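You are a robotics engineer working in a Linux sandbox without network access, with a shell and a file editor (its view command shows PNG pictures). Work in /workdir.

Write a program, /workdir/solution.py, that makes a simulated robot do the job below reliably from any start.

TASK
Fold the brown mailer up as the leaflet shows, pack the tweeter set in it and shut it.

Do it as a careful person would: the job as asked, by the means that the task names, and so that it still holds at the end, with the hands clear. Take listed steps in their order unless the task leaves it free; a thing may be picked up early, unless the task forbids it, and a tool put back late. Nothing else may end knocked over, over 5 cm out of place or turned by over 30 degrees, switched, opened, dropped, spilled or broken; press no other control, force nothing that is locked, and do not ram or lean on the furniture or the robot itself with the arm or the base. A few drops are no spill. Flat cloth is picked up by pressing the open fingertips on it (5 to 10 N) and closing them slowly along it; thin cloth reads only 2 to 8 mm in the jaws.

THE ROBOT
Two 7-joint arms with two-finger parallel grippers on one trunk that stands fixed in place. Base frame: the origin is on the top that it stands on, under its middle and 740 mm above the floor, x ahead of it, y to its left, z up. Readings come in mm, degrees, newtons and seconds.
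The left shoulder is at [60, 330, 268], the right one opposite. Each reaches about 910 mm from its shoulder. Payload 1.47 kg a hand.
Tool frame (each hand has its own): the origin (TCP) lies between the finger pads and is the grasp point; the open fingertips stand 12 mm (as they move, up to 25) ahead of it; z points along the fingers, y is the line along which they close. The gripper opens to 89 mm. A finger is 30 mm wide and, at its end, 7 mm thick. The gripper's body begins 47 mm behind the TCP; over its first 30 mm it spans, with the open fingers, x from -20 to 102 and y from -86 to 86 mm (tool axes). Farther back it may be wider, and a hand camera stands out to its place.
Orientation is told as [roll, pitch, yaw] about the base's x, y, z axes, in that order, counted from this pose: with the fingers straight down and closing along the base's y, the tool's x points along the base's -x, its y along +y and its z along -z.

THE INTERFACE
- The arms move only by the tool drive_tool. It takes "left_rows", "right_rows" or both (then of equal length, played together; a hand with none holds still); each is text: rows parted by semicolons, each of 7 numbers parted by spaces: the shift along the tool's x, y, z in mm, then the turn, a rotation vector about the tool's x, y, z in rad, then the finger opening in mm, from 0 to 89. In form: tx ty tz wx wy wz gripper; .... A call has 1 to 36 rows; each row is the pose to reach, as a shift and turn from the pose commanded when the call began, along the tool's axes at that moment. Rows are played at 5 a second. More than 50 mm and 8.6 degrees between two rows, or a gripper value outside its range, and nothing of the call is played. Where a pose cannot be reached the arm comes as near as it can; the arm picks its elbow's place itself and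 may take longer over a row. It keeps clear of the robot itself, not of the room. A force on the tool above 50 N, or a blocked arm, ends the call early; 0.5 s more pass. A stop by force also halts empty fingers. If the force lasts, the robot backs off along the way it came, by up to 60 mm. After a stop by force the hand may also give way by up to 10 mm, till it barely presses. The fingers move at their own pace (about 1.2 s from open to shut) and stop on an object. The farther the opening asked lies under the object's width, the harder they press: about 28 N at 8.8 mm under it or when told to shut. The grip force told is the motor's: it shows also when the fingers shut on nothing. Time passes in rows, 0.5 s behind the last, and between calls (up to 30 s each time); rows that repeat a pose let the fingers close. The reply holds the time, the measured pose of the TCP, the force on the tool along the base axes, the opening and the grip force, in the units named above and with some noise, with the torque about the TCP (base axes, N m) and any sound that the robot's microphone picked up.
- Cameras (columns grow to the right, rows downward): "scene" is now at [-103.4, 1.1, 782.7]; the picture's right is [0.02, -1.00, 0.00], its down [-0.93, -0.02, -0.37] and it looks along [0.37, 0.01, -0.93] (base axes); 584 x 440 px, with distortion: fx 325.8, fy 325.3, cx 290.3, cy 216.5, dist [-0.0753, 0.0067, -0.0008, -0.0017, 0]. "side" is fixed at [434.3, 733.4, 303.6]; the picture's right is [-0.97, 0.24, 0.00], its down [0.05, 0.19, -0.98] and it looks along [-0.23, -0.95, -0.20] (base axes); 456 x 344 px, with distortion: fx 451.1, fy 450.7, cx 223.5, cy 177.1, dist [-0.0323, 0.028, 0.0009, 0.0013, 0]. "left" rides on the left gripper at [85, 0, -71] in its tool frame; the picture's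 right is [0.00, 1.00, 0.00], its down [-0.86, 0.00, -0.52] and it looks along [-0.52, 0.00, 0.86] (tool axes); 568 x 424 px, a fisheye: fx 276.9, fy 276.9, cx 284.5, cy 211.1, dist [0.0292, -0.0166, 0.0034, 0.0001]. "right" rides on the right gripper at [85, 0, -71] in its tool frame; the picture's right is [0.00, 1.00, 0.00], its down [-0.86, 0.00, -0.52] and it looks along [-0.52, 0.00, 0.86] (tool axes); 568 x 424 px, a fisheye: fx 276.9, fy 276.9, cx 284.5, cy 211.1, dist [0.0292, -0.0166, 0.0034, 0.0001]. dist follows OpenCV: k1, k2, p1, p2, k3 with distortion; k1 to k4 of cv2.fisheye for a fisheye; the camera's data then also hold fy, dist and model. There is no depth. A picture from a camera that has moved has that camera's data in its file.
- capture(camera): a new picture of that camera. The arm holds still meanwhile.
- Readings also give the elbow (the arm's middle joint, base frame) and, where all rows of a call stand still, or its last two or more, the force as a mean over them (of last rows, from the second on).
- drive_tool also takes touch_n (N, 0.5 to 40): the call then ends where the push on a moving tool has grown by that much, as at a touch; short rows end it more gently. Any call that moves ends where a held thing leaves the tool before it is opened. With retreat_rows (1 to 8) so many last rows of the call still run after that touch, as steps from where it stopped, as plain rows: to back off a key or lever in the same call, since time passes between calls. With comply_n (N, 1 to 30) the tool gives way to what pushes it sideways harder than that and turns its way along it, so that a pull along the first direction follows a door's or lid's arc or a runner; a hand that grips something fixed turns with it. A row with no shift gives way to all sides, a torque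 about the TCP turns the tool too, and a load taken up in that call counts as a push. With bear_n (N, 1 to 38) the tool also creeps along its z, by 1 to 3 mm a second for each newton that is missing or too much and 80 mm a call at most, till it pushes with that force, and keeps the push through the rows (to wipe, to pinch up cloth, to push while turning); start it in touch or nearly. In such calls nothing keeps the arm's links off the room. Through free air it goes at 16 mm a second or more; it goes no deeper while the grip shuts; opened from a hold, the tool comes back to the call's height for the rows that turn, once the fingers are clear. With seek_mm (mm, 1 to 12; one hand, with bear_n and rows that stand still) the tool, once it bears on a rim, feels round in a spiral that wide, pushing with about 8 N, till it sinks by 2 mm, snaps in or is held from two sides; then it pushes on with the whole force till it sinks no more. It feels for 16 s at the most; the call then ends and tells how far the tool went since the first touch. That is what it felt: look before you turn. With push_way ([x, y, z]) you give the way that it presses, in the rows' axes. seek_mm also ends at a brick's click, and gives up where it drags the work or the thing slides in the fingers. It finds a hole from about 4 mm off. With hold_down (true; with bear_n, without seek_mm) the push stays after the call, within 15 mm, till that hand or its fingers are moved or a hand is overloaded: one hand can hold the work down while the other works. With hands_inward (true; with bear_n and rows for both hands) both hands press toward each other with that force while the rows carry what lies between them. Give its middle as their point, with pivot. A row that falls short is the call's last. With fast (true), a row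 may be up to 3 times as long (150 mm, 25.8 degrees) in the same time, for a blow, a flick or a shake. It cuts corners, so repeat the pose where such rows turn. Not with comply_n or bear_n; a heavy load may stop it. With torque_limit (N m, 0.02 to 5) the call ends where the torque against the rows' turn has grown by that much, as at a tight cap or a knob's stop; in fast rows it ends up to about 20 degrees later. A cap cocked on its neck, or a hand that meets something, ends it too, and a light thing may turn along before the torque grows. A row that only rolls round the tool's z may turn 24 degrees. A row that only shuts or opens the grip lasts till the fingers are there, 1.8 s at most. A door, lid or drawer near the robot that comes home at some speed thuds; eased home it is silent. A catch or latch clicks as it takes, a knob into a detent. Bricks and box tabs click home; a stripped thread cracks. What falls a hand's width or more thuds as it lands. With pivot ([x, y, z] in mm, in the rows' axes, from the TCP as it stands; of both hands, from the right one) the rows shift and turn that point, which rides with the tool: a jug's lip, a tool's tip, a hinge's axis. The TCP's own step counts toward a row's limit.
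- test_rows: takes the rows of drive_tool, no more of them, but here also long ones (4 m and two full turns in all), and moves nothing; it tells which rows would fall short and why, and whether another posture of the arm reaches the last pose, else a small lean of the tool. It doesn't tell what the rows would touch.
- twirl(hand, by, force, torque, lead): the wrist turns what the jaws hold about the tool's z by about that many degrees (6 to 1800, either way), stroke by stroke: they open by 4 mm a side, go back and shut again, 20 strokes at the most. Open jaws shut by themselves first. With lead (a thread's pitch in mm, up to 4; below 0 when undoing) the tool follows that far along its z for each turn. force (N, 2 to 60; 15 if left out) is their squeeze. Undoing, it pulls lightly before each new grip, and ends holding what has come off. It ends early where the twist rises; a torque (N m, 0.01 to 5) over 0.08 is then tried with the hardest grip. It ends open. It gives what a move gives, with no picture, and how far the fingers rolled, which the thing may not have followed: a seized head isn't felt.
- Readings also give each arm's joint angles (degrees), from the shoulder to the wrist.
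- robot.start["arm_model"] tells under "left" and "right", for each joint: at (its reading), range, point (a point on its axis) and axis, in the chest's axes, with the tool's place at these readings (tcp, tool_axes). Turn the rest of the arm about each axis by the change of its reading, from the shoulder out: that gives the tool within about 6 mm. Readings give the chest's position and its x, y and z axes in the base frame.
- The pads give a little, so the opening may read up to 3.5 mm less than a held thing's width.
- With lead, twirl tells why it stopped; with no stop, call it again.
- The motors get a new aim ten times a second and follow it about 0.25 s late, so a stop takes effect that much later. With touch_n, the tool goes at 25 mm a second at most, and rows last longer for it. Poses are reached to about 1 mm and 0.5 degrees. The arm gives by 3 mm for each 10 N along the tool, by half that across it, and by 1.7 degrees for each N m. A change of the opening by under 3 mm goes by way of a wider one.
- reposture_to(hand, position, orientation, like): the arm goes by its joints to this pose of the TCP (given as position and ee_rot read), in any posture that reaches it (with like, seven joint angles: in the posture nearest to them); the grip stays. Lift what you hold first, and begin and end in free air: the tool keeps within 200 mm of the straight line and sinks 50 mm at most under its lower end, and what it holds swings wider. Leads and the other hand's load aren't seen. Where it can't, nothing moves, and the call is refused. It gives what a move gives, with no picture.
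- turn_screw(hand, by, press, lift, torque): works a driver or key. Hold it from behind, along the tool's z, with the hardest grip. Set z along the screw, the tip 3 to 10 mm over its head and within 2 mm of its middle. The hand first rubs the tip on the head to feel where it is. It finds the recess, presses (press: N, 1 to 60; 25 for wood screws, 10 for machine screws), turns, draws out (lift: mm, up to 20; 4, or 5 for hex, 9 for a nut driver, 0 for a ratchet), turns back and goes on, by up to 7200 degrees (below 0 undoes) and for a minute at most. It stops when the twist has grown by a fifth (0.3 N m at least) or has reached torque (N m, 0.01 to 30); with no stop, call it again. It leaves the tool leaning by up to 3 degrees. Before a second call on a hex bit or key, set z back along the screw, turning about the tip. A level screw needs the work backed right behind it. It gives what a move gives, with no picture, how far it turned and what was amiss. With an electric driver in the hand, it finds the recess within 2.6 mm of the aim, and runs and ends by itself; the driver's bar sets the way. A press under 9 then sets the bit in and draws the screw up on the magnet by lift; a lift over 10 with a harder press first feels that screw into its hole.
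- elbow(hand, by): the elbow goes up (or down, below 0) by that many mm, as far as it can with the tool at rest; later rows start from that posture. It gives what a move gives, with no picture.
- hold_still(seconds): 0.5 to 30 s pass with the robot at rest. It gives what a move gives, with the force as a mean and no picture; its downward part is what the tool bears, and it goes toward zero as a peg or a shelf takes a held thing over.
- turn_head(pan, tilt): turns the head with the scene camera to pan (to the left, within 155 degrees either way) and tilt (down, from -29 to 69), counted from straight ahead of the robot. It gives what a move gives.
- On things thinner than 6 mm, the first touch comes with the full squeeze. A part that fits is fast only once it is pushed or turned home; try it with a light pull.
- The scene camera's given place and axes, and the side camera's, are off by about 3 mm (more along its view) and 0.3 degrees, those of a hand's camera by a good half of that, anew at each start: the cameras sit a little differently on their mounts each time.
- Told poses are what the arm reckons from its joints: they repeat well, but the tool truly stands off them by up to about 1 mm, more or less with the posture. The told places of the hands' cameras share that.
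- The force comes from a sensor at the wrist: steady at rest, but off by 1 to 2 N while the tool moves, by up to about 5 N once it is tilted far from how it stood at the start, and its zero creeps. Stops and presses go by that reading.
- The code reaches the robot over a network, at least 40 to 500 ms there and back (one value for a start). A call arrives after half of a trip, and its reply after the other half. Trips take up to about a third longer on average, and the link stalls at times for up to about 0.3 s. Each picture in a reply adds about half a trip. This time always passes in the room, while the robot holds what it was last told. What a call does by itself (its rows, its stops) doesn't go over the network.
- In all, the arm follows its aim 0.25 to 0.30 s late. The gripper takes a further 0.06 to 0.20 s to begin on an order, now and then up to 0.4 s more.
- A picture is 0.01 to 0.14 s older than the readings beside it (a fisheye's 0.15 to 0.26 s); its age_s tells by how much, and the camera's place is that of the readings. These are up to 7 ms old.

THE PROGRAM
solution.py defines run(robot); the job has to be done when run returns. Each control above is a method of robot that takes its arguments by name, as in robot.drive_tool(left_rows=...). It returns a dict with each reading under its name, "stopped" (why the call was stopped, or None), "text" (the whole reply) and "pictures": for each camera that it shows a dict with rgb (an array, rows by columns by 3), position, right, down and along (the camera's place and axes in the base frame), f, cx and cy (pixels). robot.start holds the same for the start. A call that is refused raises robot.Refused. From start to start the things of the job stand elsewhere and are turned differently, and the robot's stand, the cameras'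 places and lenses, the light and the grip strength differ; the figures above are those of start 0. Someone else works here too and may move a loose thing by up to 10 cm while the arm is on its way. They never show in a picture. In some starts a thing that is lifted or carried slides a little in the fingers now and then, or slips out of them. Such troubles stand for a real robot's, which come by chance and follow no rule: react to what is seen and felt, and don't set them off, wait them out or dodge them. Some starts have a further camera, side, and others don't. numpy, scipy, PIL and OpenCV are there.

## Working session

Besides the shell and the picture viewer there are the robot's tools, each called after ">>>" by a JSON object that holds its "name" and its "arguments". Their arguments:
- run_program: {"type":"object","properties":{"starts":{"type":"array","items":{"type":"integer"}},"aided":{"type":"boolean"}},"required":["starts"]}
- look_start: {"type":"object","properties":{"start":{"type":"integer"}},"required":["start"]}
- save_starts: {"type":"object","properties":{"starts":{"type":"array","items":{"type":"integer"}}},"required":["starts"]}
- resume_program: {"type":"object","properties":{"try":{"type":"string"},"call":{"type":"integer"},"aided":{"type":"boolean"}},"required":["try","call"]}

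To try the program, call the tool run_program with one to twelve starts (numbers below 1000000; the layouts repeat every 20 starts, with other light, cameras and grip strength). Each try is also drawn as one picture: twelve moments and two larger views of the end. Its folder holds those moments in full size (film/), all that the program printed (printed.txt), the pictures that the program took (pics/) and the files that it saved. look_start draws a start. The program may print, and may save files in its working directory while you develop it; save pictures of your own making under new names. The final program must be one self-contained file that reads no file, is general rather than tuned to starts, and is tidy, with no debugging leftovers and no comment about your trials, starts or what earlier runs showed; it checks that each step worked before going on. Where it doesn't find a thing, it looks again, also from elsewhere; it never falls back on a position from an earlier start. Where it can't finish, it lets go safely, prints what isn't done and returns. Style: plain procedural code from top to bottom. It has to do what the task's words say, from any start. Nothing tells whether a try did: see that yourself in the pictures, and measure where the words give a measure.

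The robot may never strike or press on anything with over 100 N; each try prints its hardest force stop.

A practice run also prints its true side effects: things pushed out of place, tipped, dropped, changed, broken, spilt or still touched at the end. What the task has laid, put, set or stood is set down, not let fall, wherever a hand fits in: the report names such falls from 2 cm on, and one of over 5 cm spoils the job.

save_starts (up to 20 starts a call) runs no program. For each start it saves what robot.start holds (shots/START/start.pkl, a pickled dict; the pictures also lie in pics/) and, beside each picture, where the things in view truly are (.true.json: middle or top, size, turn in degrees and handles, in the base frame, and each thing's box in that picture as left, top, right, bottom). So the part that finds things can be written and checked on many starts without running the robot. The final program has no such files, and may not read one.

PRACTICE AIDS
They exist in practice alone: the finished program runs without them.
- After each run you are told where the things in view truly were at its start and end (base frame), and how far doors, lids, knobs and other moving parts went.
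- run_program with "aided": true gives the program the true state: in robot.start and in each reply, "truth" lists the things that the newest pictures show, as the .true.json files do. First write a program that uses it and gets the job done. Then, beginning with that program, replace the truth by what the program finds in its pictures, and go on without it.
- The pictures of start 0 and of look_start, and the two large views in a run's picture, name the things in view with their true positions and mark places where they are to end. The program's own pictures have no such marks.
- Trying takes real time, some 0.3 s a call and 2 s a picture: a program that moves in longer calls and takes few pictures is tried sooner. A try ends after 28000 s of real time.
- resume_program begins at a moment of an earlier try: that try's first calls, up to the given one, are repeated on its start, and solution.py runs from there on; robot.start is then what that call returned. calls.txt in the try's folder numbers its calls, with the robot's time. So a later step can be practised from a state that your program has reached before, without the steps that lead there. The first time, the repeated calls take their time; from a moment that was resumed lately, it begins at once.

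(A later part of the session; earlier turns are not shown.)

```bash
cd /workdir && cat dev/p3.py dev/p9.py dev/shim.py dev/mk
```

```text
# ---------------------------------------------------------------- setting the things out

def survey():
    """Find the blank and the tweeter set, and map the table; further views follow where one is missing."""
    lookout = {hand: (np.array([300.0, 220 * SIDE[hand], 300]), upright((1, 0), (12, 0)), 89) for hand in HANDS}
    for hand in sorted(HANDS, key=lambda hand: -aim(hand)[0][1] * SIDE[hand]):
        reposture(hand, lookout[hand], 23)
    drive({hand: [lookout[hand]] * 2 for hand in HANDS})
    views = [capture(hand) for hand in HANDS]
    for y, camera in ((220, (-1, 0)), (130, (0.5, -1)), (330, (0.5, 1))):
        for hand in HANDS:
            mirror = np.array([1, SIDE[hand]])
            travel(hand, (np.array([310.0, y * SIDE[hand], 300]), upright(camera * mirror), 89))
        views += [capture(hand) for hand in HANDS]
        ROOM["tweeter"] = find_tweeter(views)
        if ROOM["tweeter"] is not None and find_blank(views) > 0.5:
            note_table(views)
            return
    raise Unfinished("the mailer or the tweeter set was not found")


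def elbow_room(hand, pose, frames, balls):
    """How much room a hand has, in a pose that rides in each of many frames; below 0 it doesn't fit."""
    position, tool, _ = pose
    centres = position + np.vstack([balls[:, :3], [0, 0, -247], [100, 0, -247]]) @ tool.T
    x, y = in_frames(centres, frames)
    outward = np.stack([x[..., -2] - 60, y[..., -2] - 330 * SIDE[hand]])
    camera = np.stack([x[..., -1] - x[..., -2], y[..., -1] - y[..., -2]])
    distance = np.linalg.norm(outward, axis=0)
    roll = np.degrees(np.arccos(np.clip((outward * camera).sum(0) / distance / np.linalg.norm(camera, axis=0), -1, 1)))
    room = np.minimum(distance - 205, 155 - roll)
    for post_x, post_y, radius, height in POSTS:
        low = np.flatnonzero(centres[:-2, 2] - balls[:, 3] < height)
        room = np.minimum(room, (np.hypot(x[..., low] - post_x, y[..., low] - post_y) - balls[low, 3]).min(-1) - radius - 8)
    return room


def tweeter_grasp(hand, start, goals):
    """The most comfortable hold that takes the tweeter set from start to one of the goals: (point, tool, goal)."""
    options = []
    for goal, camera, lean, offset in itertools.product(goals, (1, -1), (0, 12, -12, 24, -24, 34, -34), (0, 20, -20)):
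        point, tool = np.array([offset, 0, 9 + 15 * abs(sin(lean))]), upright((camera, 0), (lean, 0))
        room = elbow_room(hand, at(point, tool, 57, frame=(0, 0, 0)), np.array([start, goal]), OPEN_HAND).min()
        options.append((min(room, 10) * 3 - abs(lean) / 3 - abs(offset) / 2 - abs(wrap(goal[2] - start[2])) / 60,
                        point, tool, goal))
    return max(options, key=lambda option: option[0])[1:]


def take_tweeter(hand, goals):
    """Grip the tweeter set, after a last look from just above it. Gives the hold as (point, tool, goal)."""
    for _ in range(4):
        start = ROOM["tweeter"]
        point, tool, goal = tweeter_grasp(hand, start, goals)
        hover = at(point + 75 * UP, tool, 57, frame=start)[:2] + (89,)
        travel(hand, hover, TRAVEL_Z if np.linalg.norm(hover[0] - aim(hand)[0]) > 130 else hover[0][2])
        seen = find_tweeter([capture(hand)], start[:2], 130)
        if seen is None:
            raise Mishap("the tweeter set is out of sight")
        seen[2] = start[2] + wrap(2 * (seen[2] - start[2])) / 2
        ROOM["tweeter"] = seen
        if np.linalg.norm(seen - start) < 10:
            break
    low = at(point, tool, 57, frame=seen)[:2] + (89,)
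    go(hand, moved(low, 36 * UP))
    if go(hand, low, mm=5, touch_n=6):
        raise Mishap("the fingers came down on the tweeter set")
    grip(hand, 40)
    if not 50 < width(hand) < 61:
        raise Mishap("the fingers missed the tweeter set")
    return point, tool, goal


def set_down(hand, pose, opening):
    """Lower the held tweeter set till it stands, and let go."""
    go(hand, moved(pose, 7 * UP), mm=15, loaded=True)
    if width(hand) < 50:
        raise Mishap("the tweeter set slipped out")
    go(hand, moved(pose, -5 * UP), mm=2, touch_n=4, loaded=True)
    grip(hand, opening)
    shift(hand, 60 * UP, mm=20)


def parking_places(hand):
    """Places for the tweeter set on a hand's side, clear of the work and of other things."""
    outline = np.array(list(itertools.product(range(-75, 76, 25), (-40, 0, 40))))
    places = np.array([(x, y * SIDE[hand], 0.0) for y in (340, 370, 400) for x in (225, 205, 250)])
    best = places[np.argmax(map_at("table", *in_frames(outline, places)).mean(1).round(1))]
    return [best, best + [0, 0, 180]]


def park_tweeter():
    """Move the tweeter set out of the way, just above the table."""
    hand = ROOM["packer"]
    point, tool, goal = take_tweeter(hand, parking_places(hand))
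    shift(hand, 10 * UP, mm=5, loaded=True)
    pose = at(point, tool, 57, frame=goal)[:2] + (40,)
    go(hand, *flight(hand, moved(pose, 10 * UP)), mm=20, deg=6, loaded=True)
    set_down(hand, pose, 85)
    ROOM["tweeter"] = goal


def tweeter_parked():
    x, y, yaw = ROOM["tweeter"]
    return y * SIDE[ROOM["packer"]] - 68 * abs(sin(yaw)) > 318 and 190 < x < 270


def check_tweeter(views=None):
    """Find the tweeter set again, near its last place or else anywhere."""
    for turn in range(2):
        views = views if views and not turn else [capture(hand) for hand in HANDS]
        for centre, size in ((ROOM["tweeter"][:2], 130), ((160, 0), 460)):
            seen = find_tweeter(views, centre, size)
            if seen is not None:
                ROOM["tweeter"] = seen
                return
        for hand in HANDS:
            travel(hand, (np.array([290.0, 240 * SIDE[hand], 300]), upright((1, 0), (8, 0)), 89))
    raise Unfinished("the tweeter set was lost from sight")


# Pairs of opposite edges at which two hands can take the flat blank between them.
CLAMPS = [((x, y), (-x, y)) for x, y in ((208.5, 0), (147.5, -76), (147.5, 76), (132, 177))] \
    + [((x, 265), (x, -109.7)) for x in (45, -45)]


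def clamp_pose(edge, normal, stance, gap, height, frame):
    """The pose with a shut finger's broad face gap away from the blank's edge."""
    camera, lean_along, lean_in = stance
    along = np.array([-normal[1], normal[0]])
    tool = upright(along * camera, along * lean_along - normal * lean_in)
    spot = np.array([-15 * np.sign(tool[2, 0]) * (abs(lean_along) > 1), -7 * np.sign(tool[:2, 1] @ normal), 0])
    return at(np.array([*(edge + normal * gap), height]), tool, 0, spot, frame)


def best_clamp(starts, ends, banned):
    """For each straight move of the blank, the comfort of its best clamp, and that clamp."""
    frames = starts[:, None] + (ends - starts)[:, None] * np.linspace(0, 1, 7)[:, None]
    stances = list(itertools.product((1, -1), (0, 14, -14, 27, -27), (3, 16, 28)))
    comfort, clamps = np.full(len(frames), -np.inf), [None] * len(frames)
    for edges in [pair[::order] for pair in CLAMPS for order in (1, -1)]:
        x, y = in_frames(np.array(edges), frames)
        score = np.where((y[..., 0] - y[..., 1] > 60).all(1) & ~map_at("taken", x, y).any((1, 2)), 0, -np.inf)
        if edges in banned or score.max() < 0:
            continue
        chosen = []
        for hand, edge, opposite in zip(HANDS, edges, edges[::-1]):
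            normal = np.sign(np.subtract(edge, opposite))
            room = np.array([elbow_room(hand, clamp_pose(edge, normal, stance, 6, 1, (0, 0, 0)), frames, SHUT_HAND).min(1)
                             for stance in stances])
            ease = np.where(room > 0, np.minimum(room, 20), -np.inf) - [[abs(a) / 2 + b / 3] for _, a, b in stances]
            score = score + ease.max(0)
            chosen.append([(edge, normal, stances[index]) for index in ease.argmax(0)])
        for index in np.flatnonzero(score > comfort):
            comfort[index], clamps[index] = score[index], (chosen[0][index], chosen[1][index])
    outline = np.vstack([points[::4] for points, _ in RIMS.values()])
    swept = map_at("taken", *in_frames(outline, frames)).sum(2)
    return comfort - 4 * np.maximum(0, swept.max(1) - swept[:, 0]), clamps


def plan_clamp(banned):
    """The next move of the blank toward its station, straight there or by way of a stop: (clamp, end)."""
    start = place()
    way = FLAT_STATION - start
    stops = np.array([start + way * [u, u, v] + [dx, dy, 0] for u in (1, 0.6, 0.2) for v in (1, 0.8, 0.6, 0.45, 0.3, 0)
                      for dx in (0, 45, -45, -100) for dy in (0, 55, -55)])
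    middle, _ = in_frames(np.array([[0, 55]]), stops)
    stops = stops[middle[:, 0] < max(ROOM["far edge"] - 70, FLAT_STATION[0] + 1)]
    first, clamps = best_clamp(np.array([start] * len(stops)), stops, banned)
    second, _ = best_clamp(stops, np.array([FLAT_STATION] * len(stops)), ())
    left = np.linalg.norm((stops - FLAT_STATION) * [1, 1, 4], axis=1)
    merit = first + np.where(left < 1, 60, np.maximum(second - left / 20, -100 - left / 2))
    if not np.isfinite(merit.max()):
        raise Unfinished("no two edges of the blank are within reach")
    return clamps[merit.argmax()], stops[merit.argmax()]


def within_reach(ways):
    text = BOT["robot"].test_rows(**{hand + "_rows": rows_text(hand, way) for hand, way in ways.items()})["text"]
    return "short by" not in text


def slide_blank():
    """Take the flat blank between two fingers, one of each hand, and slide it toward its station."""
    banned = []
    while True:
        clamp, end = plan_clamp(banned)
        start = place()

        def poses(steps):
            return {hand: [clamp_pose(*hold, gap, height, start + (end - start) * share) for gap, height, share in steps]
                    for hand, hold in zip(HANDS, clamp)}

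        for hand, (pose,) in poses([(9, 110, 0)]).items():
            travel(hand, pose, 190)
        if within_reach(poses([(9, 1, 0)] + [(0, 1, u) for u in np.linspace(0, 1, 8)])):
            break
        banned.append(tuple(edge for edge, _, _ in clamp))
        withdraw()
    drive(poses([(9, 9, 0)]))
    for hand in HANDS:
        settle(hand)
    if drive(poses([(9, 0.8, 0)]), mm=3, touch_n=6):
        raise Mishap("a finger came down on the blank")
    drive(poses([(-2, 0.8, 0)]), mm=2.5)
    drive(poses([(-2, 0.8, u) for u in np.linspace(0, 1, 15)[1:]]), mm=14, deg=4)
    drive(poses([(8, 0.8, 1), (8, 60, 1)]), mm=20)
    MODEL.update(zip(PLACE, end))


def check_blank():
    views = [capture(hand) for hand in HANDS]
    if find_blank(views) < 0.5:
        survey()
        withdraw()
    note_table(views)


def stands_at(station, mm=13, deg=5):
    return np.linalg.norm(place()[:2] - station[:2]) < mm and abs(wrap(MODEL["yaw"] - station[2])) < deg


def calibrate():
    """Work out how the hand cameras sit on their mounts, from views of the flat blank from several sides."""
    for _ in range(3):
        views = [capture(hand) for hand in HANDS]
        for hand in HANDS:
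            for x, y, camera in ((290, 40 * SIDE[hand] - 20, (0, SIDE[hand])), (270, 30 * SIDE[hand] - 40, (1, 0))):
                travel(hand, (np.array([x, y, 280.0]), upright(camera), 89))
                views.append(capture(hand))
            rest(hand)
        start = {**MODEL, **{key: 0.0 for key in MODEL if key[0] == "mount"}}
        spread = {key: 2.5 if key[2] < 3 else 0.25 for key in MODEL if key[0] == "mount"}
        if refine(views, {**spread, "x": 10, "y": 10, "yaw": 4}, start) > 0.8:
            return
        MODEL.update(start)
        check_blank()


# ---------------------------------------------------------------- the job

def step(what, action, check, done, tries=3):
    """Do a step till a look at its result shows it done."""
    for _ in range(tries):
        if done():
            return
        try:
            action()
        except (Mishap, BOT["robot"].Refused) as trouble:
            print("%s: %s" % (what, trouble))
        withdraw()
        check()
    if not done():
        raise Unfinished(what)


def begin(robot):
    BOT.update(robot=robot, reading=robot.start, holder=None)
    BOT["aim"] = {hand: (*measured(hand), min(89, max(0, width(hand)))) for hand in HANDS}
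    MODEL.update({key: 0.0 for key in PLACE + HINGES})
    MODEL.update({("mount", hand, index): 0.0 for hand in HANDS for index in range(6)})
    ROOM.update({name: np.zeros(table_grid(10).shape[:2], bool) for name in ("table", "free", "seen")})


def run(robot):
    begin(robot)
    survey()
    ROOM["packer"] = "left" if ROOM["tweeter"][1] > MODEL["y"] else "right"
    withdraw()
    step("moving the tweeter set aside", park_tweeter, check_tweeter, tweeter_parked)
    withdraw()
    check_blank()
    step("bringing the blank within reach", slide_blank, check_blank, lambda: stands_at(FLAT_STATION), 8)
    calibrate()


# ======== development shim ========
import pickle, time, traceback
np.set_printoptions(suppress=True, precision=1, linewidth=200)
_LOG = open("log.txt", "w"); _TR = open("trace.txt", "w")
_T = {}; _N = [0]; _VIEWS = {}
_NAMES = {"front": "front wall", "back": "back wall", "lid": "lid", "flap": "tuck flap"}
_SHORT = {"front": "FW", "back": "BW", "lid": "LID", "flap": "TF"}
for _s, _w in ((1, "right"), (-1, "left")):
    for _k, _n, _a in (("front ear", "front ear", "fe"), ("back ear", "back ear", "be"), ("outer", "outer wall", "o"), ("top", "wall top", "t"), ("inner", "inner wall", "i"), ("wing", "lid wing", "w")):
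        _NAMES[_k, _s] = _w + " " + _n; _SHORT[_k, _s] = _w[0] + _a
def _log(*a):
    _LOG.write("#%d %.0f " % (_N[0], BOT.get("reading", {}).get("t", 0)) + " ".join(str(x) for x in a) + "\n"); _LOG.flush()
def _truth():
    m = _T.get("brown mailer"); o = {}
    if m: o.update(x=m["centre"][0], y=m["centre"][1], yaw=m["yaw"], tilt=m["tilt"])
    for k, n in _NAMES.items():
        if "brown mailer " + n in _T: o[k] = _T["brown mailer " + n]["now"]
    return o
_last = {}
def _changes():
    t = _truth(); o = ""
    if "x" in t:
        m = (t["x"], t["y"], t["yaw"], t["tilt"])
        if _last.get("M") != m: o += " M=%g,%g,%g" % m[:3] + (" tilt%g" % m[3] if m[3] else ""); _last["M"] = m
    w = _T.get("tweeter set")
    if w:
        m = (*w["centre"], w["yaw"], w["tilt"])
        if _last.get("W") != m: o += " TW=%g,%g,%g,%g tilt%g" % m; _last["W"] = m
    for k in _NAMES:
        if k in t and abs(t[k] - _last.get(k, 0)) >= 1.5: o += " %s=%.0f" % (_SHORT[k], t[k]); _last[k] = t[k]
    return o
class _Proxy:
    def __init__(self, robot):
        self._r = robot; self.start = robot.start; self.Refused = robot.Refused; self._note(robot.start)
    def _note(self, r):
        for t in r.get("truth") or []: _T[t["name"]] = t
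    def __getattr__(self, name):
        f = getattr(self._r, name)
        def call(**kw):
            _N[0] += 1
            r = f(**kw); self._note(r)
            import sys
            fr = sys._getframe(1); who = []
            while fr and len(who) < 2:
                n = fr.f_code.co_name
                if n not in ("drive", "go", "shift", "grip", "wrapped", "<listcomp>", "<lambda>", "step", "run", "_run", "wait"): who.append(n)
                fr = fr.f_back
            o = "#%d %s %s" % (_N[0], r.get("t", ""), "<".join(who))
            if name == "test_rows": o += " " + r["text"][:300].replace("\n", " | ")
            if "left_position" in r and "yaw" in MODEL:
                old = BOT["reading"]; BOT["reading"] = r
                for h in HANDS:
                    if h + "_rows" in kw or kw.get("hand") == h or (name == "hold_still" and measured(h)[0][2] < 250):
                        o += " %s%s F%s g%.0f" % (h[0].upper(), fingertips(h), force(h), width(h))
                BOT["reading"] = old
                o += "".join(" !" + l[:150] for l in r["text"].split("\n") if l.startswith("heard") or "out of reach" in l)
                if r["stopped"]: o += " TOUCH" if "as much as was asked" in r["stopped"] else " STOP " + r["stopped"][:80]
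            _TR.write(" ".join((o + " |" + _changes()).split()).replace("[ ", "[") + "\n"); _TR.flush()
            return r
        return call
def _versus():
    t = _truth(); o = "model %s" % place()
    if "x" in t: o += " err %s" % np.array([MODEL["x"] - t["x"], MODEL["y"] - t["y"], wrap(MODEL["yaw"] - t["yaw"])])
    return o + "".join(" %s=%.0f/%s" % (_SHORT[k], MODEL[k], "%.0f" % t[k] if k in t else "?") for k in _NAMES if abs(MODEL[k]) > 2.5 and abs(MODEL[k] - t.get(k, 999)) > 2.5 or abs(MODEL[k] - t.get(k, MODEL[k])) > 4)
def _wrap(name, after):
    f = globals()[name]
    def wrapped(*a, **kw):
        before = dict(MODEL); t0 = time.process_time(); r = f(*a, **kw); after(r, a, kw, before, time.process_time() - t0); return r
    globals()[name] = wrapped
def _save_view(r, a, kw, before, dt):
    r["id"] = _N[0]
    with open("view_%03d.pkl" % _N[0], "wb") as f:
        pickle.dump(dict(picture={k: v for k, v in r.items() if k not in ("red", "brown", "table", "known", "behind", "vote")}, hand=a[0], other=measured(OTHER[a[0]]), model=before, truth=_truth(), tweeter=_T.get("tweeter set")), f)
_Q = []
_wrap("capture", _save_view)
_wrap("refine", lambda r, a, kw, b, dt: _Q.append(round(float(r), 2)))
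def _seen(tag):
    def after(r, a, kw, b, dt):
        _log(tag, "q", _Q[:], "%.1fs" % dt, _versus()); _Q.clear()
    return after
_wrap("find_blank", _seen("blank"))
def _looked(r, a, kw, b, dt):
    with open("look_%03d.pkl" % _N[0], "wb") as f: pickle.dump(dict(ids=[v["id"] for v in r], args=a, kw=kw, before=b, after=dict(MODEL), truth=_truth()), f)
    _seen("look" + "".join(v["hand"][0].upper() for v in r))(r, a, kw, b, dt)
_wrap("look", _looked)
_wrap("calibrate", lambda *x: (_seen("calib")(*x), _log(np.array([[MODEL["mount", h, i] * (1 if i < 3 else 10) for i in range(6)] for h in HANDS]).ravel())))
_S = []
_wrap("match_tweeter", lambda r, a, kw, b, dt: _S.append(round(float(r[0]), 2)))
def _tw(r, a, kw, b, dt):
    w = _T.get("tweeter set")
    _log("tweeter", _S[:], "%.1fs" % dt, r, "" if r is None or not w else "err %s" % np.array([r[0] - w["centre"][0], r[1] - w["centre"][1], wrap(2 * (r[2] - w["yaw"])) / 2])); _S.clear()
_wrap("find_tweeter", _tw)
_wrap("plan_clamp", lambda r, a, kw, b, dt: _log("clamp", [(e, s) for e, n, s in r[0]], "to", r[1], "%.1fs" % dt))
_wrap("tweeter_grasp", lambda r, a, kw, b, dt: _log("grasp", r[0], r[1][:, 2], r[2]))
_print = print
def print(*a):
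    _print(*a); _log("PRINT", *a)
_run = run
def run(robot):
    try: _run(_Proxy(robot)); _log("end")
    except Exception: _log(traceback.format_exc()[-900:]); _print(traceback.format_exc()[-300:])
#!/bin/sh
cd /workdir; cat dev/p[0-9].py > dev/main.py; cat dev/main.py dev/shim.py $1 > solution.py; python3 -m py_compile solution.py
```

```bash
cd /workdir && cat dev/ops.py
```

```text
from lib import *
from lib import print
import geo
def gap(): return geo.dist(geo.cloud(*measured('left'),S['grip']['left']),*measured('right'),S['grip']['right'])
def side(p,R,n,g=0):
    """pose with the bottom edge of the fingers' side that looks along n (mailer frame) at p"""
    return at(p,R,g,np.array([15*np.sign(R[:,0]@V([*n[:2],0])),0,0]))
def travel(h,p,R,g=0,z=245):
    """up, across and down"""
    p0,Ra=S['cmd'][h]; top=z+tip(0)
    if p0[2]<top: go(h,np.r_[p0[:2],top])
    fly(h,np.r_[p[:2],max(top,p[2])],R,g)
    if p[2]<top: go(h,p,R,g)
def hold(h,p,R,n,g=0):
    travel(h,*at([*p,18],R,g)); sync(h); f0=force(h)
    go(h,*at([*p,-3],R,g),touch_n=3,mm=2)
    way=[float(v) for v in R.T@[0,0,-1]]; p0=S['cmd'][h][0]
    shift=np.zeros(3)
    for i in range(4):
        d=R.T@shift
        rows='; '.join(['%.2f %.2f %.2f 0 0 0 %g'%(*d,g)]*(8 if i==0 else 4))
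        note(S['robot'].drive_tool(**{h+'_rows':rows},bear_n=n,hold_down=True,push_way=way)); p0=p0+shift
        f=force(h)-f0; print('  load',f)
        if np.hypot(*f[:2])<1.2: break
        shift=V([0.6*f[0],0.6*f[1],0])
    S['cmd'][h]=(np.r_[p0[:2],measured(h)[0][2]-0.3*n],R)
def unhold(h,up=110,aside=(0,0)):
    go(h,S['cmd'][h][0]+[0,0,25],mm=10); sync(h)
    go(h,S['cmd'][h][0]+V([*aside,up-25]))
def press_edge(h,n3,P,f0):
    r=go(h,S['cmd'][h][0]+V(n3)*14,touch_n=min(P,3),mm=1)
    for i in range(5):
        f=-(force(h)-f0)@n3
        if f>P*0.85: break
        drive({h:[(S['cmd'][h][0]+V(n3)*min(5,(P-f)/2.8),None,None)]*2})
    rep('  push %.1f'%f,[h])
def edge_fold(h,p,n,L,P,tops,R,Rlate,r=43):
    """lift the flap whose free edge is at p (n: toward the crease, L away) and fold it to top degrees"""
    n3=np.array([*n,0.]); up=np.array([0,0,1.]); p=np.array([*p,0.]); crease=p+[0,0,1.5]+n3*L
    drive({h:[side(p-7*n3+[0,0,100],R,n),side(p-7*n3+[0,0,8],R,n)]}); sync(h); f0=force(h)
    go(h,*side(p-7*n3+[0,0,-3],R,n),touch_n=2,mm=1)
    low=S['cmd'][h][0]
    press_edge(h,n3,P,f0); p0=S['cmd'][h][0]
    arc=lambda a,slack=0,drop=0:(p0+V(n3*(L*(1-np.cos(np.radians(a)))-slack)+up*(L*np.sin(np.radians(a))-drop)),R,0)
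    drive({h:[arc(a) for a in (8,16,24,30)]}); rep('first',[h])
    drive({h:[(low+[0,0,15],R,0),(low,R,0)]}); rep('low',[h])
    press_edge(h,n3,P*0.5,f0); p0=S['cmd'][h][0]
    def late(a):
        t=np.radians(a); u=np.interp(a,[50,100],[0,1]); RR=R@Rot.from_rotvec(u*Rot.from_matrix(R.T@Rlate).as_rotvec()).as_matrix()
        if a<90: return side(crease-n3*(L*np.cos(t)-np.interp(a,[20,60],[P*0.17,0.5]))+up*(L*np.sin(t)-(L-r)),RR,n)
        return side(crease-n3*(r*np.cos(t)-0.5*np.sin(t))+up*(r*np.sin(t)-1.5*np.cos(t)),RR,n)
    drive({h:[late(a) for a in (20,26,33,40,50)]}); rep('early',[h]); back=50
    for top in tops:
        drive({h:[late(a) for a in np.arange(back+10,top,10)]+[late(top)]*2}); rep('top',[h])
        back=top*0.5-15
        drive({h:[late(a) for a in np.arange(top,back,-12)]+[late(back)]}); rep('back',[h])
    drive({h:[(late(back)[0]+V(-n3*10+up*10),None,None),(late(back)[0]+V(-n3*10+up*90),None,None)]}); sync(h); rep('off',[h])
def fold_front():
    true_frame()
    hold('left',[42,40],ltool([1,0],(0,25)),30); rep('hold'); true_frame()
    edge_fold('right',[42,-109.7],(0,1),53.2,18,[150,158,162,163],ltool([0,-1],(10,0)),ltool([0,-1],(15,-10)))
    unhold('left')
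def raise_flap():
    true_frame()
    go('left',*at([0,285,130],ltool([0,1],(12,0))))
    hold('right',[10,150],ltool([1,0],(0,-22)),30); rep('hold'); true_frame()
    edge_fold('left',[10,265],(0,-1),45.8,18,[120],ltool([0,1],(12,0)),ltool([0,1],(15,5)),36)
    unhold('right')
def raise_back():
    true_frame()
    hold('right',[78,-15],ltool([0,-1],(35,-5)),25); rep('hold'); true_frame()
    def pose(a,el,g,r=162.7,d=20):
        t=np.radians(a); R=S['M'][1]@rot('x',el-90)@axes([0,0,-1],[-1,0,0])
        c=np.array([0,56.5+r*np.cos(t),1.5+r*np.sin(t)]); u=np.array([0,np.cos(np.radians(el)),np.sin(np.radians(el))])
        return at(c+u*d,R,0)[:2]+(g,)
    fly('left',*pose(0,75,44,d=110)); go('left',*pose(0,70,44,d=60)); sync('left')
    drive({'left':[pose(0,68,44)]},mm=10); drive({'left':[pose(0,68,0)]}); rep('pinched',['left']); print(S['last']['left_grip_width'])
    el=lambda a: np.interp(a,[0,105,150],[70,80,105])
    for A in (np.arange(5,31,5),np.arange(36,61,6),np.arange(66,91,6),np.arange(95,106,5)):
        drive({'left':[pose(a,el(a),0,r=np.interp(a,[90,114],[162.7,161])) for a in A]}); rep('arc %g'%A[-1],['left'])
    print(gap())
    unhold('right',120,(90,-60)); rep('holder off',['left'])
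    for A in (np.arange(110,131,4),np.arange(134,151,4)):
        drive({'left':[pose(a,el(a),0,r=161) for a in A]}); rep('arc %g'%A[-1],['left'])
    lower_back()
def lid_pose(a,el,g,r=162.7,d=20):
    t=np.radians(a); R=S['M'][1]@rot('x',el-90)@axes([0,0,-1],[-1,0,0])
    c=np.array([0,56.5+r*np.cos(t),1.5+r*np.sin(t)]); u=np.array([0,np.cos(np.radians(el)),np.sin(np.radians(el))])
    return at(c+u*d,R,0)[:2]+(g,)
def lower_back():
    pose=lid_pose
    drive({'left':[pose(a,np.interp(a,[82,148],[82,105]),0,r=162) for a in np.arange(148,81,-6)]}); rep('back',['left'])
    drive({'left':[pose(82,82,40)]}); drive({'left':[pose(82,82,40,d=90)]}); sync('left'); rep('off')

def station(x,y,yaw): S['M']=(np.array([x,y,0.]),rot('z',yaw))
def carry(h,xm,cam,path,lean=0):
    """pinch the front wall and slide the box along path"""
    true_frame()
    R=S['M'][1]@rot('x',5)@axes([-np.tan(np.radians(lean)),0,-1],[cam,0,0]); R0_=S['M'][1].T@R
    c=np.array([xm,-59,28.])
    fly(h,*at(c+[0,-8,130],R,40)); go(h,*at(c+[0,-4,40],R,0)[:2],40); sync(h)
    go(h,*at(c,R,0)[:2],40); go(h,g=0); rep('FW pinched %.1f'%S['last'][h+'_grip_width'],[h])
    way=[]
    for st in path:
        station(*st); way.append(at(c+[0,0,0.5],S['M'][1]@R0_))
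    drive({h:way},mm=15,deg=4); rep('carried',[h])
    go(h,g=40); go(h,S['cmd'][h][0]+V([0,-8,130])); sync(h); rep('off')

def ear_pose(s,w,phi,z=13,back=0):
    r=np.interp(phi,[30,90],[46,36]) if w>0 else 35
    t=np.radians(phi); d=np.array([s*np.cos(t),-w*np.sin(t),0]); n=np.array([-s*np.sin(t),-w*np.cos(t),0])
    if w>0: R=ltool([-s*np.interp(phi,[30,90],[0,0.35]),-1],(s*np.interp(phi,[30,60,160],[36,31,33]),np.interp(phi,[30,70,130],[8,0,-10])))
    else: R=ltool([0,-1],(s*np.interp(phi,[60,150],[0,10]),np.interp(phi,[0,90],[8,3])))
    Q=S['M'][1].T@R
    return at(np.array([95*s,58.5*w,z])+d*r-n*(1.5+back+(4*np.interp(phi,[30,90],[1,0]) if w<0 else 0)+15*abs(n@Q[:,0])+7*abs(n@Q[:,1])),R)
def ear(h,s,w,top=150,a0=-18):
    p,R,g=ear_pose(s,w,a0,back=10)
    (travel(h,p+V([25*s,25,120]),R) if w>0 else fly(h,p+V([0,0,60]),R)); go(h,p+V([10*s if w>0 else 0,0,30])); sync(h); go(h,p,R)
    drive({h:[ear_pose(s,w,a) for a in [a0,0,15,30,45,60,75,90,105,120,135,top]]}); rep('ear %d'%top,[h])
    wait(8); rep('dwell',[h])
    drive({h:[ear_pose(s,w,a) for a in (135,120,105,90,75)]}); rep('ear back',[h])
    if w>0: go(h,*at([140*s,0,75],ltool([0,-1],(15*s,0))))
    else: go(h,S['cmd'][h][0]+V([5*s,0,60]))
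    sync(h); rep('off',[h])
def base_hold(h,s,n=25):
    true_frame(); hold(h,[-58*s,-11],ltool([-s,0],(-10*s,0)),n,32); rep('hold'); true_frame()
def park(h,to,lean,flip=0):
    T=S['truth']['tweeter set']; c=np.array([*T['centre'][:2],12.]); az=(T['yaw']+90)%180-90+flip
    R=rot('z',az)@vert(0,(lean,0)); fly(h,*tipat(c+[0,0,150],R,89)); go(h,*tipat(c+[0,0,45],R,89)); sync(h); go(h,*tipat(c,R,57)[:2],89); go(h,g=45); print('grip',S['last'][h+'_grip_width'])
    go(h,tipat(c+[0,0,40],R,57)[0]); R=vert(0,(lean,0)); fly(h,tipat([*to,52],R,57)[0],R,45); go(h,tipat([*to,20],R,57)[0]);  go(h,tipat([*to,8],R,57)[0],touch_n=2,mm=3); go(h,g=89); go(h,tipat([*to,200],R,57)[0]); sync(h)

def chain_lift(h,s):
    """lift the side chain by its end and lay the inner wall over"""
    n=(-s,0); n3=np.array([-s,0,0.]); up=np.array([0,0,1.]); R=ltool([-s,0],(0,8)); p=np.array([208.5*s,0,0])
    fly(h,*side(p-8*n3+[0,0,70],R,n)); go(h,*side(p-8*n3+[0,0,8],R,n)); sync(h); f0=force(h)
    go(h,*side(p-8*n3+[0,0,-3],R,n),touch_n=2,mm=1)
    low=S['cmd'][h][0]
    def lift(A,a0,P):
        p0=S['cmd'][h][0]; more=0
        for a in A:
            t,t0=np.radians(a),np.radians(a0); L=110-more-np.interp(a-a0,[0,14],[0,1.8])
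            go(h,p0+V(n3*(110*np.cos(t0)-L*np.cos(t))+up*(L*np.sin(t)-110*np.sin(t0))),mm=4)
            f=(force(h)-f0)@(up*np.sin(t)-n3*np.cos(t)); more+=np.clip((P-f)/4,-1,1); rep('lift %d P=%.1f'%(a,f),[h])
    press_edge(h,n3,11,f0); lift((5,11,17,24),0,10)
    drive({h:[(low+[0,0,30],R,0),(low+[0,0,0.5],R,0)]}); rep('low',[h])
    press_edge(h,n3,3.5,f0); lift((12,20,32,48,66),6,2.5)
    def lead(x,z,turn=1,g=0,lean=0):
        R=ltool([-s*np.cos(turn*np.pi/2),-np.sin(turn*np.pi/2)],(lean*s,8*(1-turn))); Q=S['M'][1].T@R
        return at([s*(x+15*abs(Q[0,0])+(7+g/2)*abs(Q[0,1])),-12*turn,z+g/2*np.sin(np.radians(lean))],R,g)
    for P in ([(128,88,.33),(114,88,.67),(100,86,1)],[(85,84),(72,76)],[(64,66),(62,60)]):
        drive({h:[lead(*q) for q in P]},mm=12); rep('push %s'%(P[-1],),[h])
def straddle(s,xi,xo,z,lean=0):
    g=(xo-xi)/np.cos(np.radians(lean)); R=ltool([0,-1],(lean*s,0))
    return at([s*(xi+xo)/2,-12,z-g/2*np.sin(np.radians(lean))],R,g)
def heard(r):
    x=[l for l in r['text'].split('\n') if l.startswith('heard')]
    if x: print(x)
    return 'click' in ''.join(x)
def roll(h,s):
    drive({h:[straddle(s,69,69+g,60,g/3) for g in range(5,51,5)]}); rep('open',[h])
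    for Q in (((75,112,60,16),(82,106,58,16),(85,103,55,16),(85,103,51,16),(85,103,44,13),(82,103,34,8),(76,104,22,0),(72,106,10,0)),
              ((78,106,13),(84,106,16),(88,106,19),(92,106,22),(96,106,25)),((95,99,26),),((95,99,20),),((95,99,16),)):
        r=drive({h:[straddle(s,*q) for q in Q+Q[-1:]]},mm=3); rep('roll %s g=%.1f gf=%.1f'%(Q[-1],r[h+'_grip_width'],r[h+'_gripper_force']),[h])
        if heard(r) or force(h)[2]>30: break
def let_go(h,g=30,up=90):
    drive({h:[(None,None,g)]}); sync(h)
    go(h,S['cmd'][h][0]+[0,0,up]); rep('off',[h])
def slide_to(h,path):
    true_frame(); p,R=measured(h); pl,Rl=Loc(p),S['M'][1].T@R; way=[]
    for st in path:
        station(*st); way.append((W(pl)+[0,0,0.5],S['M'][1]@Rl,None))
    drive({h:way},mm=15,deg=4); rep('carried',[h])

def right_walls(h,s):
    R=ltool([0,-1],(5*s,5))
    drive({h:[side([60*s,-95,90],R,(0,1)),side([60*s,-90,35],R,(0,1))]}); sync(h)
    for y in (-58,):
        drive({h:[side([60*s,y,35],R,(0,1))]*2},mm=10); rep('FW push %d'%y,[h])
    drive({h:[side([60*s,-80,35],R,(0,1)),side([60*s,-80,100],R,(0,1))]}); rep('FW left',[h])
    R=ltool([0,-1],(10*s,0))
    drive({h:[side([120*s,-40,215],R,(0,-1)),side([120*s,165,215],R,(0,-1)),side([60*s,165,160],R,(0,-1))]}); sync(h)
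    for y in (46,):
        drive({h:[side([60*s,y,160],R,(0,-1))]*2},mm=15); rep('BW push %d'%y,[h])
    drive({h:[side([60*s,120,160],R,(0,-1)),side([120*s,130,215],R,(0,-1))]}); rep('BW left',[h])
    drive({h:[side([160*s,0,215],R,(0,-1))]}); sync(h)

def wait(sec):
    r=note(S['robot'].hold_still(seconds=sec)); return r
def press_back(top=160,held=False):
    true_frame()
    if not held: hold('right',[170,0],ltool([1,0],(10,0)),25,70); rep('hold'); true_frame()
    h='left'; R=ltool([-1,0],(-8,8))
    def lead(y,z): return at([30,y+7,z+1],R)
    def on(a,r,off=1.5):
        t,u=np.radians(a),np.radians(a+5)
        p=np.array([56.5,1.5])+min(r,53)*np.array([np.cos(t),np.sin(t)])+max(r-53,0)*np.array([np.cos(u),np.sin(u)])+off*np.array([np.sin(t),-np.cos(t)])
        return lead(*p)
    fly(h,*lead(165,230)); go(h,*lead(165,128)); sync(h)
    for P in ([(58,148),(75,148),(95,148),(110,145)],[(118,125),(125,100)],[(130,70),(134,52),(138,46)],[(145,44),(152,42)],[(top,41)]*2):
        drive({h:[on(*q) for q in P]},mm=12); rep('spiral %s'%(P[-1],),[h])
    for i in range(3):
        wait(3); rep('dwell',[h])
    drive({h:[on(*q) for q in [(150,43),(136,48),(125,100),(110,145),(95,148),(80,148)]]},mm=15); rep('back',[h])
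    drive({h:[lead(100,160),lead(100,260)]}); sync(h); rep('off',[h])
    unhold('right')

def grip_front(h,x):
    s=np.sign(x); R=ltool([s,0],(8*s,0))
    travel(h,*at([x,-57,75],R,36)); sync(h)
    go(h,*at([x,-57,30],R,0)[:2],36); drive({h:[(None,None,0)]}); rep('FW pinched %.1f'%S['last'][h+'_grip_width'],[h]); bear(h,8)
def bear(h,n):
    p,R=S['cmd'][h]
    note(S['robot'].drive_tool(**{h+'_rows':'; '.join(['0 0 0 0 0 0 %g'%S['grip'][h]]*6)},bear_n=n,hold_down=True,push_way=[float(v) for v in R.T@[0,0,-1]]))
    S['cmd'][h]=(np.r_[p[:2],measured(h)[0][2]-0.3*n],R); rep('bear',[h])
def wing_pose(s,x,yf,g,z=110,lean=55,cam=1,yh=57.5):
    R=ltool([s*cam,0],(s*lean,0)); c,n=np.cos(np.radians(lean)),np.sin(np.radians(lean))
    return at([s*(x+15*c),yh+yf+g/2,z-15*n],R,g)
def wing_path(s,**kw):
    P=[]
    for w,r in ((-20,38),(0,38),(15,38),(30,38),(45,37),(60,35),(75,33),(90,31)):
        t=np.radians(w); P.append(wing_pose(s,87+r*np.cos(t)+1.5*np.sin(t),-r*np.sin(t)+7+1.5*np.cos(t)-np.interp(w,[0,20,60,90],[0,7,5,0]),0,np.interp(w,[30,90],[110,120]),**kw))
    return P+[wing_pose(s,89,-24,g,120,**kw) for g in range(6,49,6)]+[wing_pose(s,*q,120,**kw) for q in ((78,-20,38),(68,-15,28),(62,-5,10))]
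def wing(h,s):
    P=wing_path(s); p,R,g=P[0]
    travel(h,p+V([40*s,10,0]),R,g); sync(h); go(h,p); rep('at wing',[h])
    for Q in (P[1:3],P[3:5],P[5:8],P[8:16],P[16:18],P[18:]*2):
        drive({h:Q},mm=6); rep('wing g=%.0f'%S['last'][h+'_grip_width'],[h])
    wait(5); rep('dwell',[h])
    drive({h:[P[17],P[16],P[15],wing_pose(s,150,-24,48,125)]},mm=10); rep('wing left',[h])
    go(h,S['cmd'][h][0]+[0,0,140]); sync(h)

def tf_pose(s,lam,a,g=0,d=0,x=45):
    l,t=np.radians(lam),np.radians(lam+a); u=np.array([0,-np.sin(t),np.cos(t)])
    c=np.array([s*x,57.5-110*np.sin(l),54.3+110*np.cos(l)])+u*(26+d)
    return at(c,S['M'][1]@axes(-u,[-s,0,0]))[:2]+(g,)
def fold_tuck(h,s,top=105,dwell=6):
    travel(h,*tf_pose(s,0,0,60,45)); sync(h); go(h,*tf_pose(s,0,0,60)); drive({h:[(None,None,0)]}); rep('TF pinched %.1f'%S['last'][h+'_grip_width'],[h])
    for Q in (((-10,10),(-20,20),(-30,32)),((-40,44),(-48,56),(-55,68),(-60,80)),((-60,92),(-60,top))):
        drive({h:[tf_pose(s,*q) for q in Q]},mm=15,deg=6); rep('tuck %s'%(Q[-1],),[h])
    wait(dwell); rep('dwell',[h])
    drive({h:[tf_pose(s,*q) for q in ((-52,92),(-44,80),(-34,68),(-25,60))]},mm=15,deg=6); rep('back',[h])
    drive({h:[(None,None,44)]}); go(h,*tf_pose(s,-25,60,44,60)); sync(h); rep('off',[h])
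def pack(h,yc=-6):
    T=S['truth']['tweeter set']; c=np.array([*T['centre'][:2],17.]); az=(T['yaw']+90)%180-90
    R=rot('z',az)@vert(0); travel(h,*tipat(c+[0,0,45],R,89)); sync(h); f0=force(h); go(h,*tipat(c,R,57)[:2],89); go(h,g=0); print('grip',S['last'][h+'_grip_width'])
    go(h,tipat(c+[0,0,110],R,57)[0]); wait(1); print('weight',force(h)-f0); true_frame()
    R=ltool([-1,0]); fly(h,at([-190,-50,125],R,57)[0],R,0)
    drive({h:[at([0,yc-35,115],R,57)[:2]+(0,),at([0,yc,85],R,57)[:2]+(0,),at([0,yc,30],R,57)[:2]+(0,)]},mm=25); rep('over',[h])
    go(h,at([0,yc,15],R,57)[0],touch_n=4,mm=2); rep('down',[h]); drive({h:[(None,None,66)]*2}); go(h,at([0,yc,90],R,57)[0]); go(h,at([0,-40,250],R,57)[0]); sync(h); rep('packed',[h])
    snap('scene'); print(S['truth']['tweeter set'])

def corner(p,n,R):
    """pose with the shut fingertips' foremost corner against the plane through p with normal n"""
    m=R.T@V(n); return at(p,R,0,np.array([-15*np.clip(m[0]*8,-1,1),-7*np.clip(m[1]*8,-1,1),0]))
def chain(lam,a,r,yh=55.5):
    l,t=np.radians(lam),np.radians(lam+a)
    n=np.array([0,np.cos(t),np.sin(t)])
    return np.array([0,yh-110*np.sin(l)-r*np.sin(t),54.3+110*np.cos(l)+r*np.cos(t)])+1.5*n,n
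def on_flap(s,lam,a,up=0,yh=62.):
    R=ltool([0,-1],(s*10,np.interp(lam+a,[100,130,185],[0,-8,-16]))); dx=[s*5,0,0]
    if lam+a<90: return side(chain(lam,a,46,yh)[0]+[0,22,up]+dx,R,(0,1))
    return side(chain(lam,a,np.interp(lam,[0,45,72],[24,32,25]),yh)[0]+[0,0,up]+dx,R,(0,1))
def on_lid(s,lam,r,up=0,yh=60.):
    l=np.radians(lam); n=np.array([0,np.cos(l),np.sin(l)])
    return side(np.array([s*5,yh-r*np.sin(l),54.3+r*np.cos(l)])+(1.5+up)*n,ltool([0,1],(s*10,np.interp(lam,[10,50,85],[20,14,0]))),(0,-1))
def shut(A,B,s,skip=False):
    if not skip:
        travel(B,*on_flap(-s,-28,60,20)); sync(B); rep('over',[B])
        for Q in (((-28,60),(-32,75),(-36,90),(-38,102)),((-28,102),(-18,102),(-8,102)),((2,102),(8,102))):
            drive({B:[on_flap(-s,*q) for q in Q]},mm=8); rep('lower %s'%(Q[-1],),[B])
    travel(A,*on_lid(s,8,78,25)); sync(A); go(A,*on_lid(s,8,78))
    ra=lambda l:np.interp(l,[8,20,48,72],[78,70,38,40]); lead=lambda l:np.interp(l,[20,50],[0,3])
    for Q in (((14,102),(20,103)),((28,104),(36,106)),((44,109),(52,114)),((58,117),(64,118)),((68,118),(72,118))):
        r=drive({B:[on_flap(-s,*q,yh=np.interp(q[0],[10,50],[62,60])) for q in Q],A:[on_lid(s,q[0]+lead(q[0]),ra(q[0])) for q in Q]},mm=4,touch_n=14); rep('tuck %s'%(Q[-1],))
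        if r['stopped']: return
    drive({A:[on_lid(s,82,40)]},mm=3); rep('in')
    go(B,S['cmd'][B][0]+V([0,-15,10]),mm=8); go(B,S['cmd'][B][0]+V([-150*s,0,100])); rep('B off')
    for l in (88,94,100):
        go(A,*on_lid(s,l,40),mm=2); rep('home',[A]); heard(S['last'])
    wait(10); rep('dwell',[A])
    go(A,S['cmd'][A][0]+[0,0,30],mm=3); rep('off',[A]); go(A,S['cmd'][A][0]+[0,0,100]); wait(15); rep('later',[A])
```

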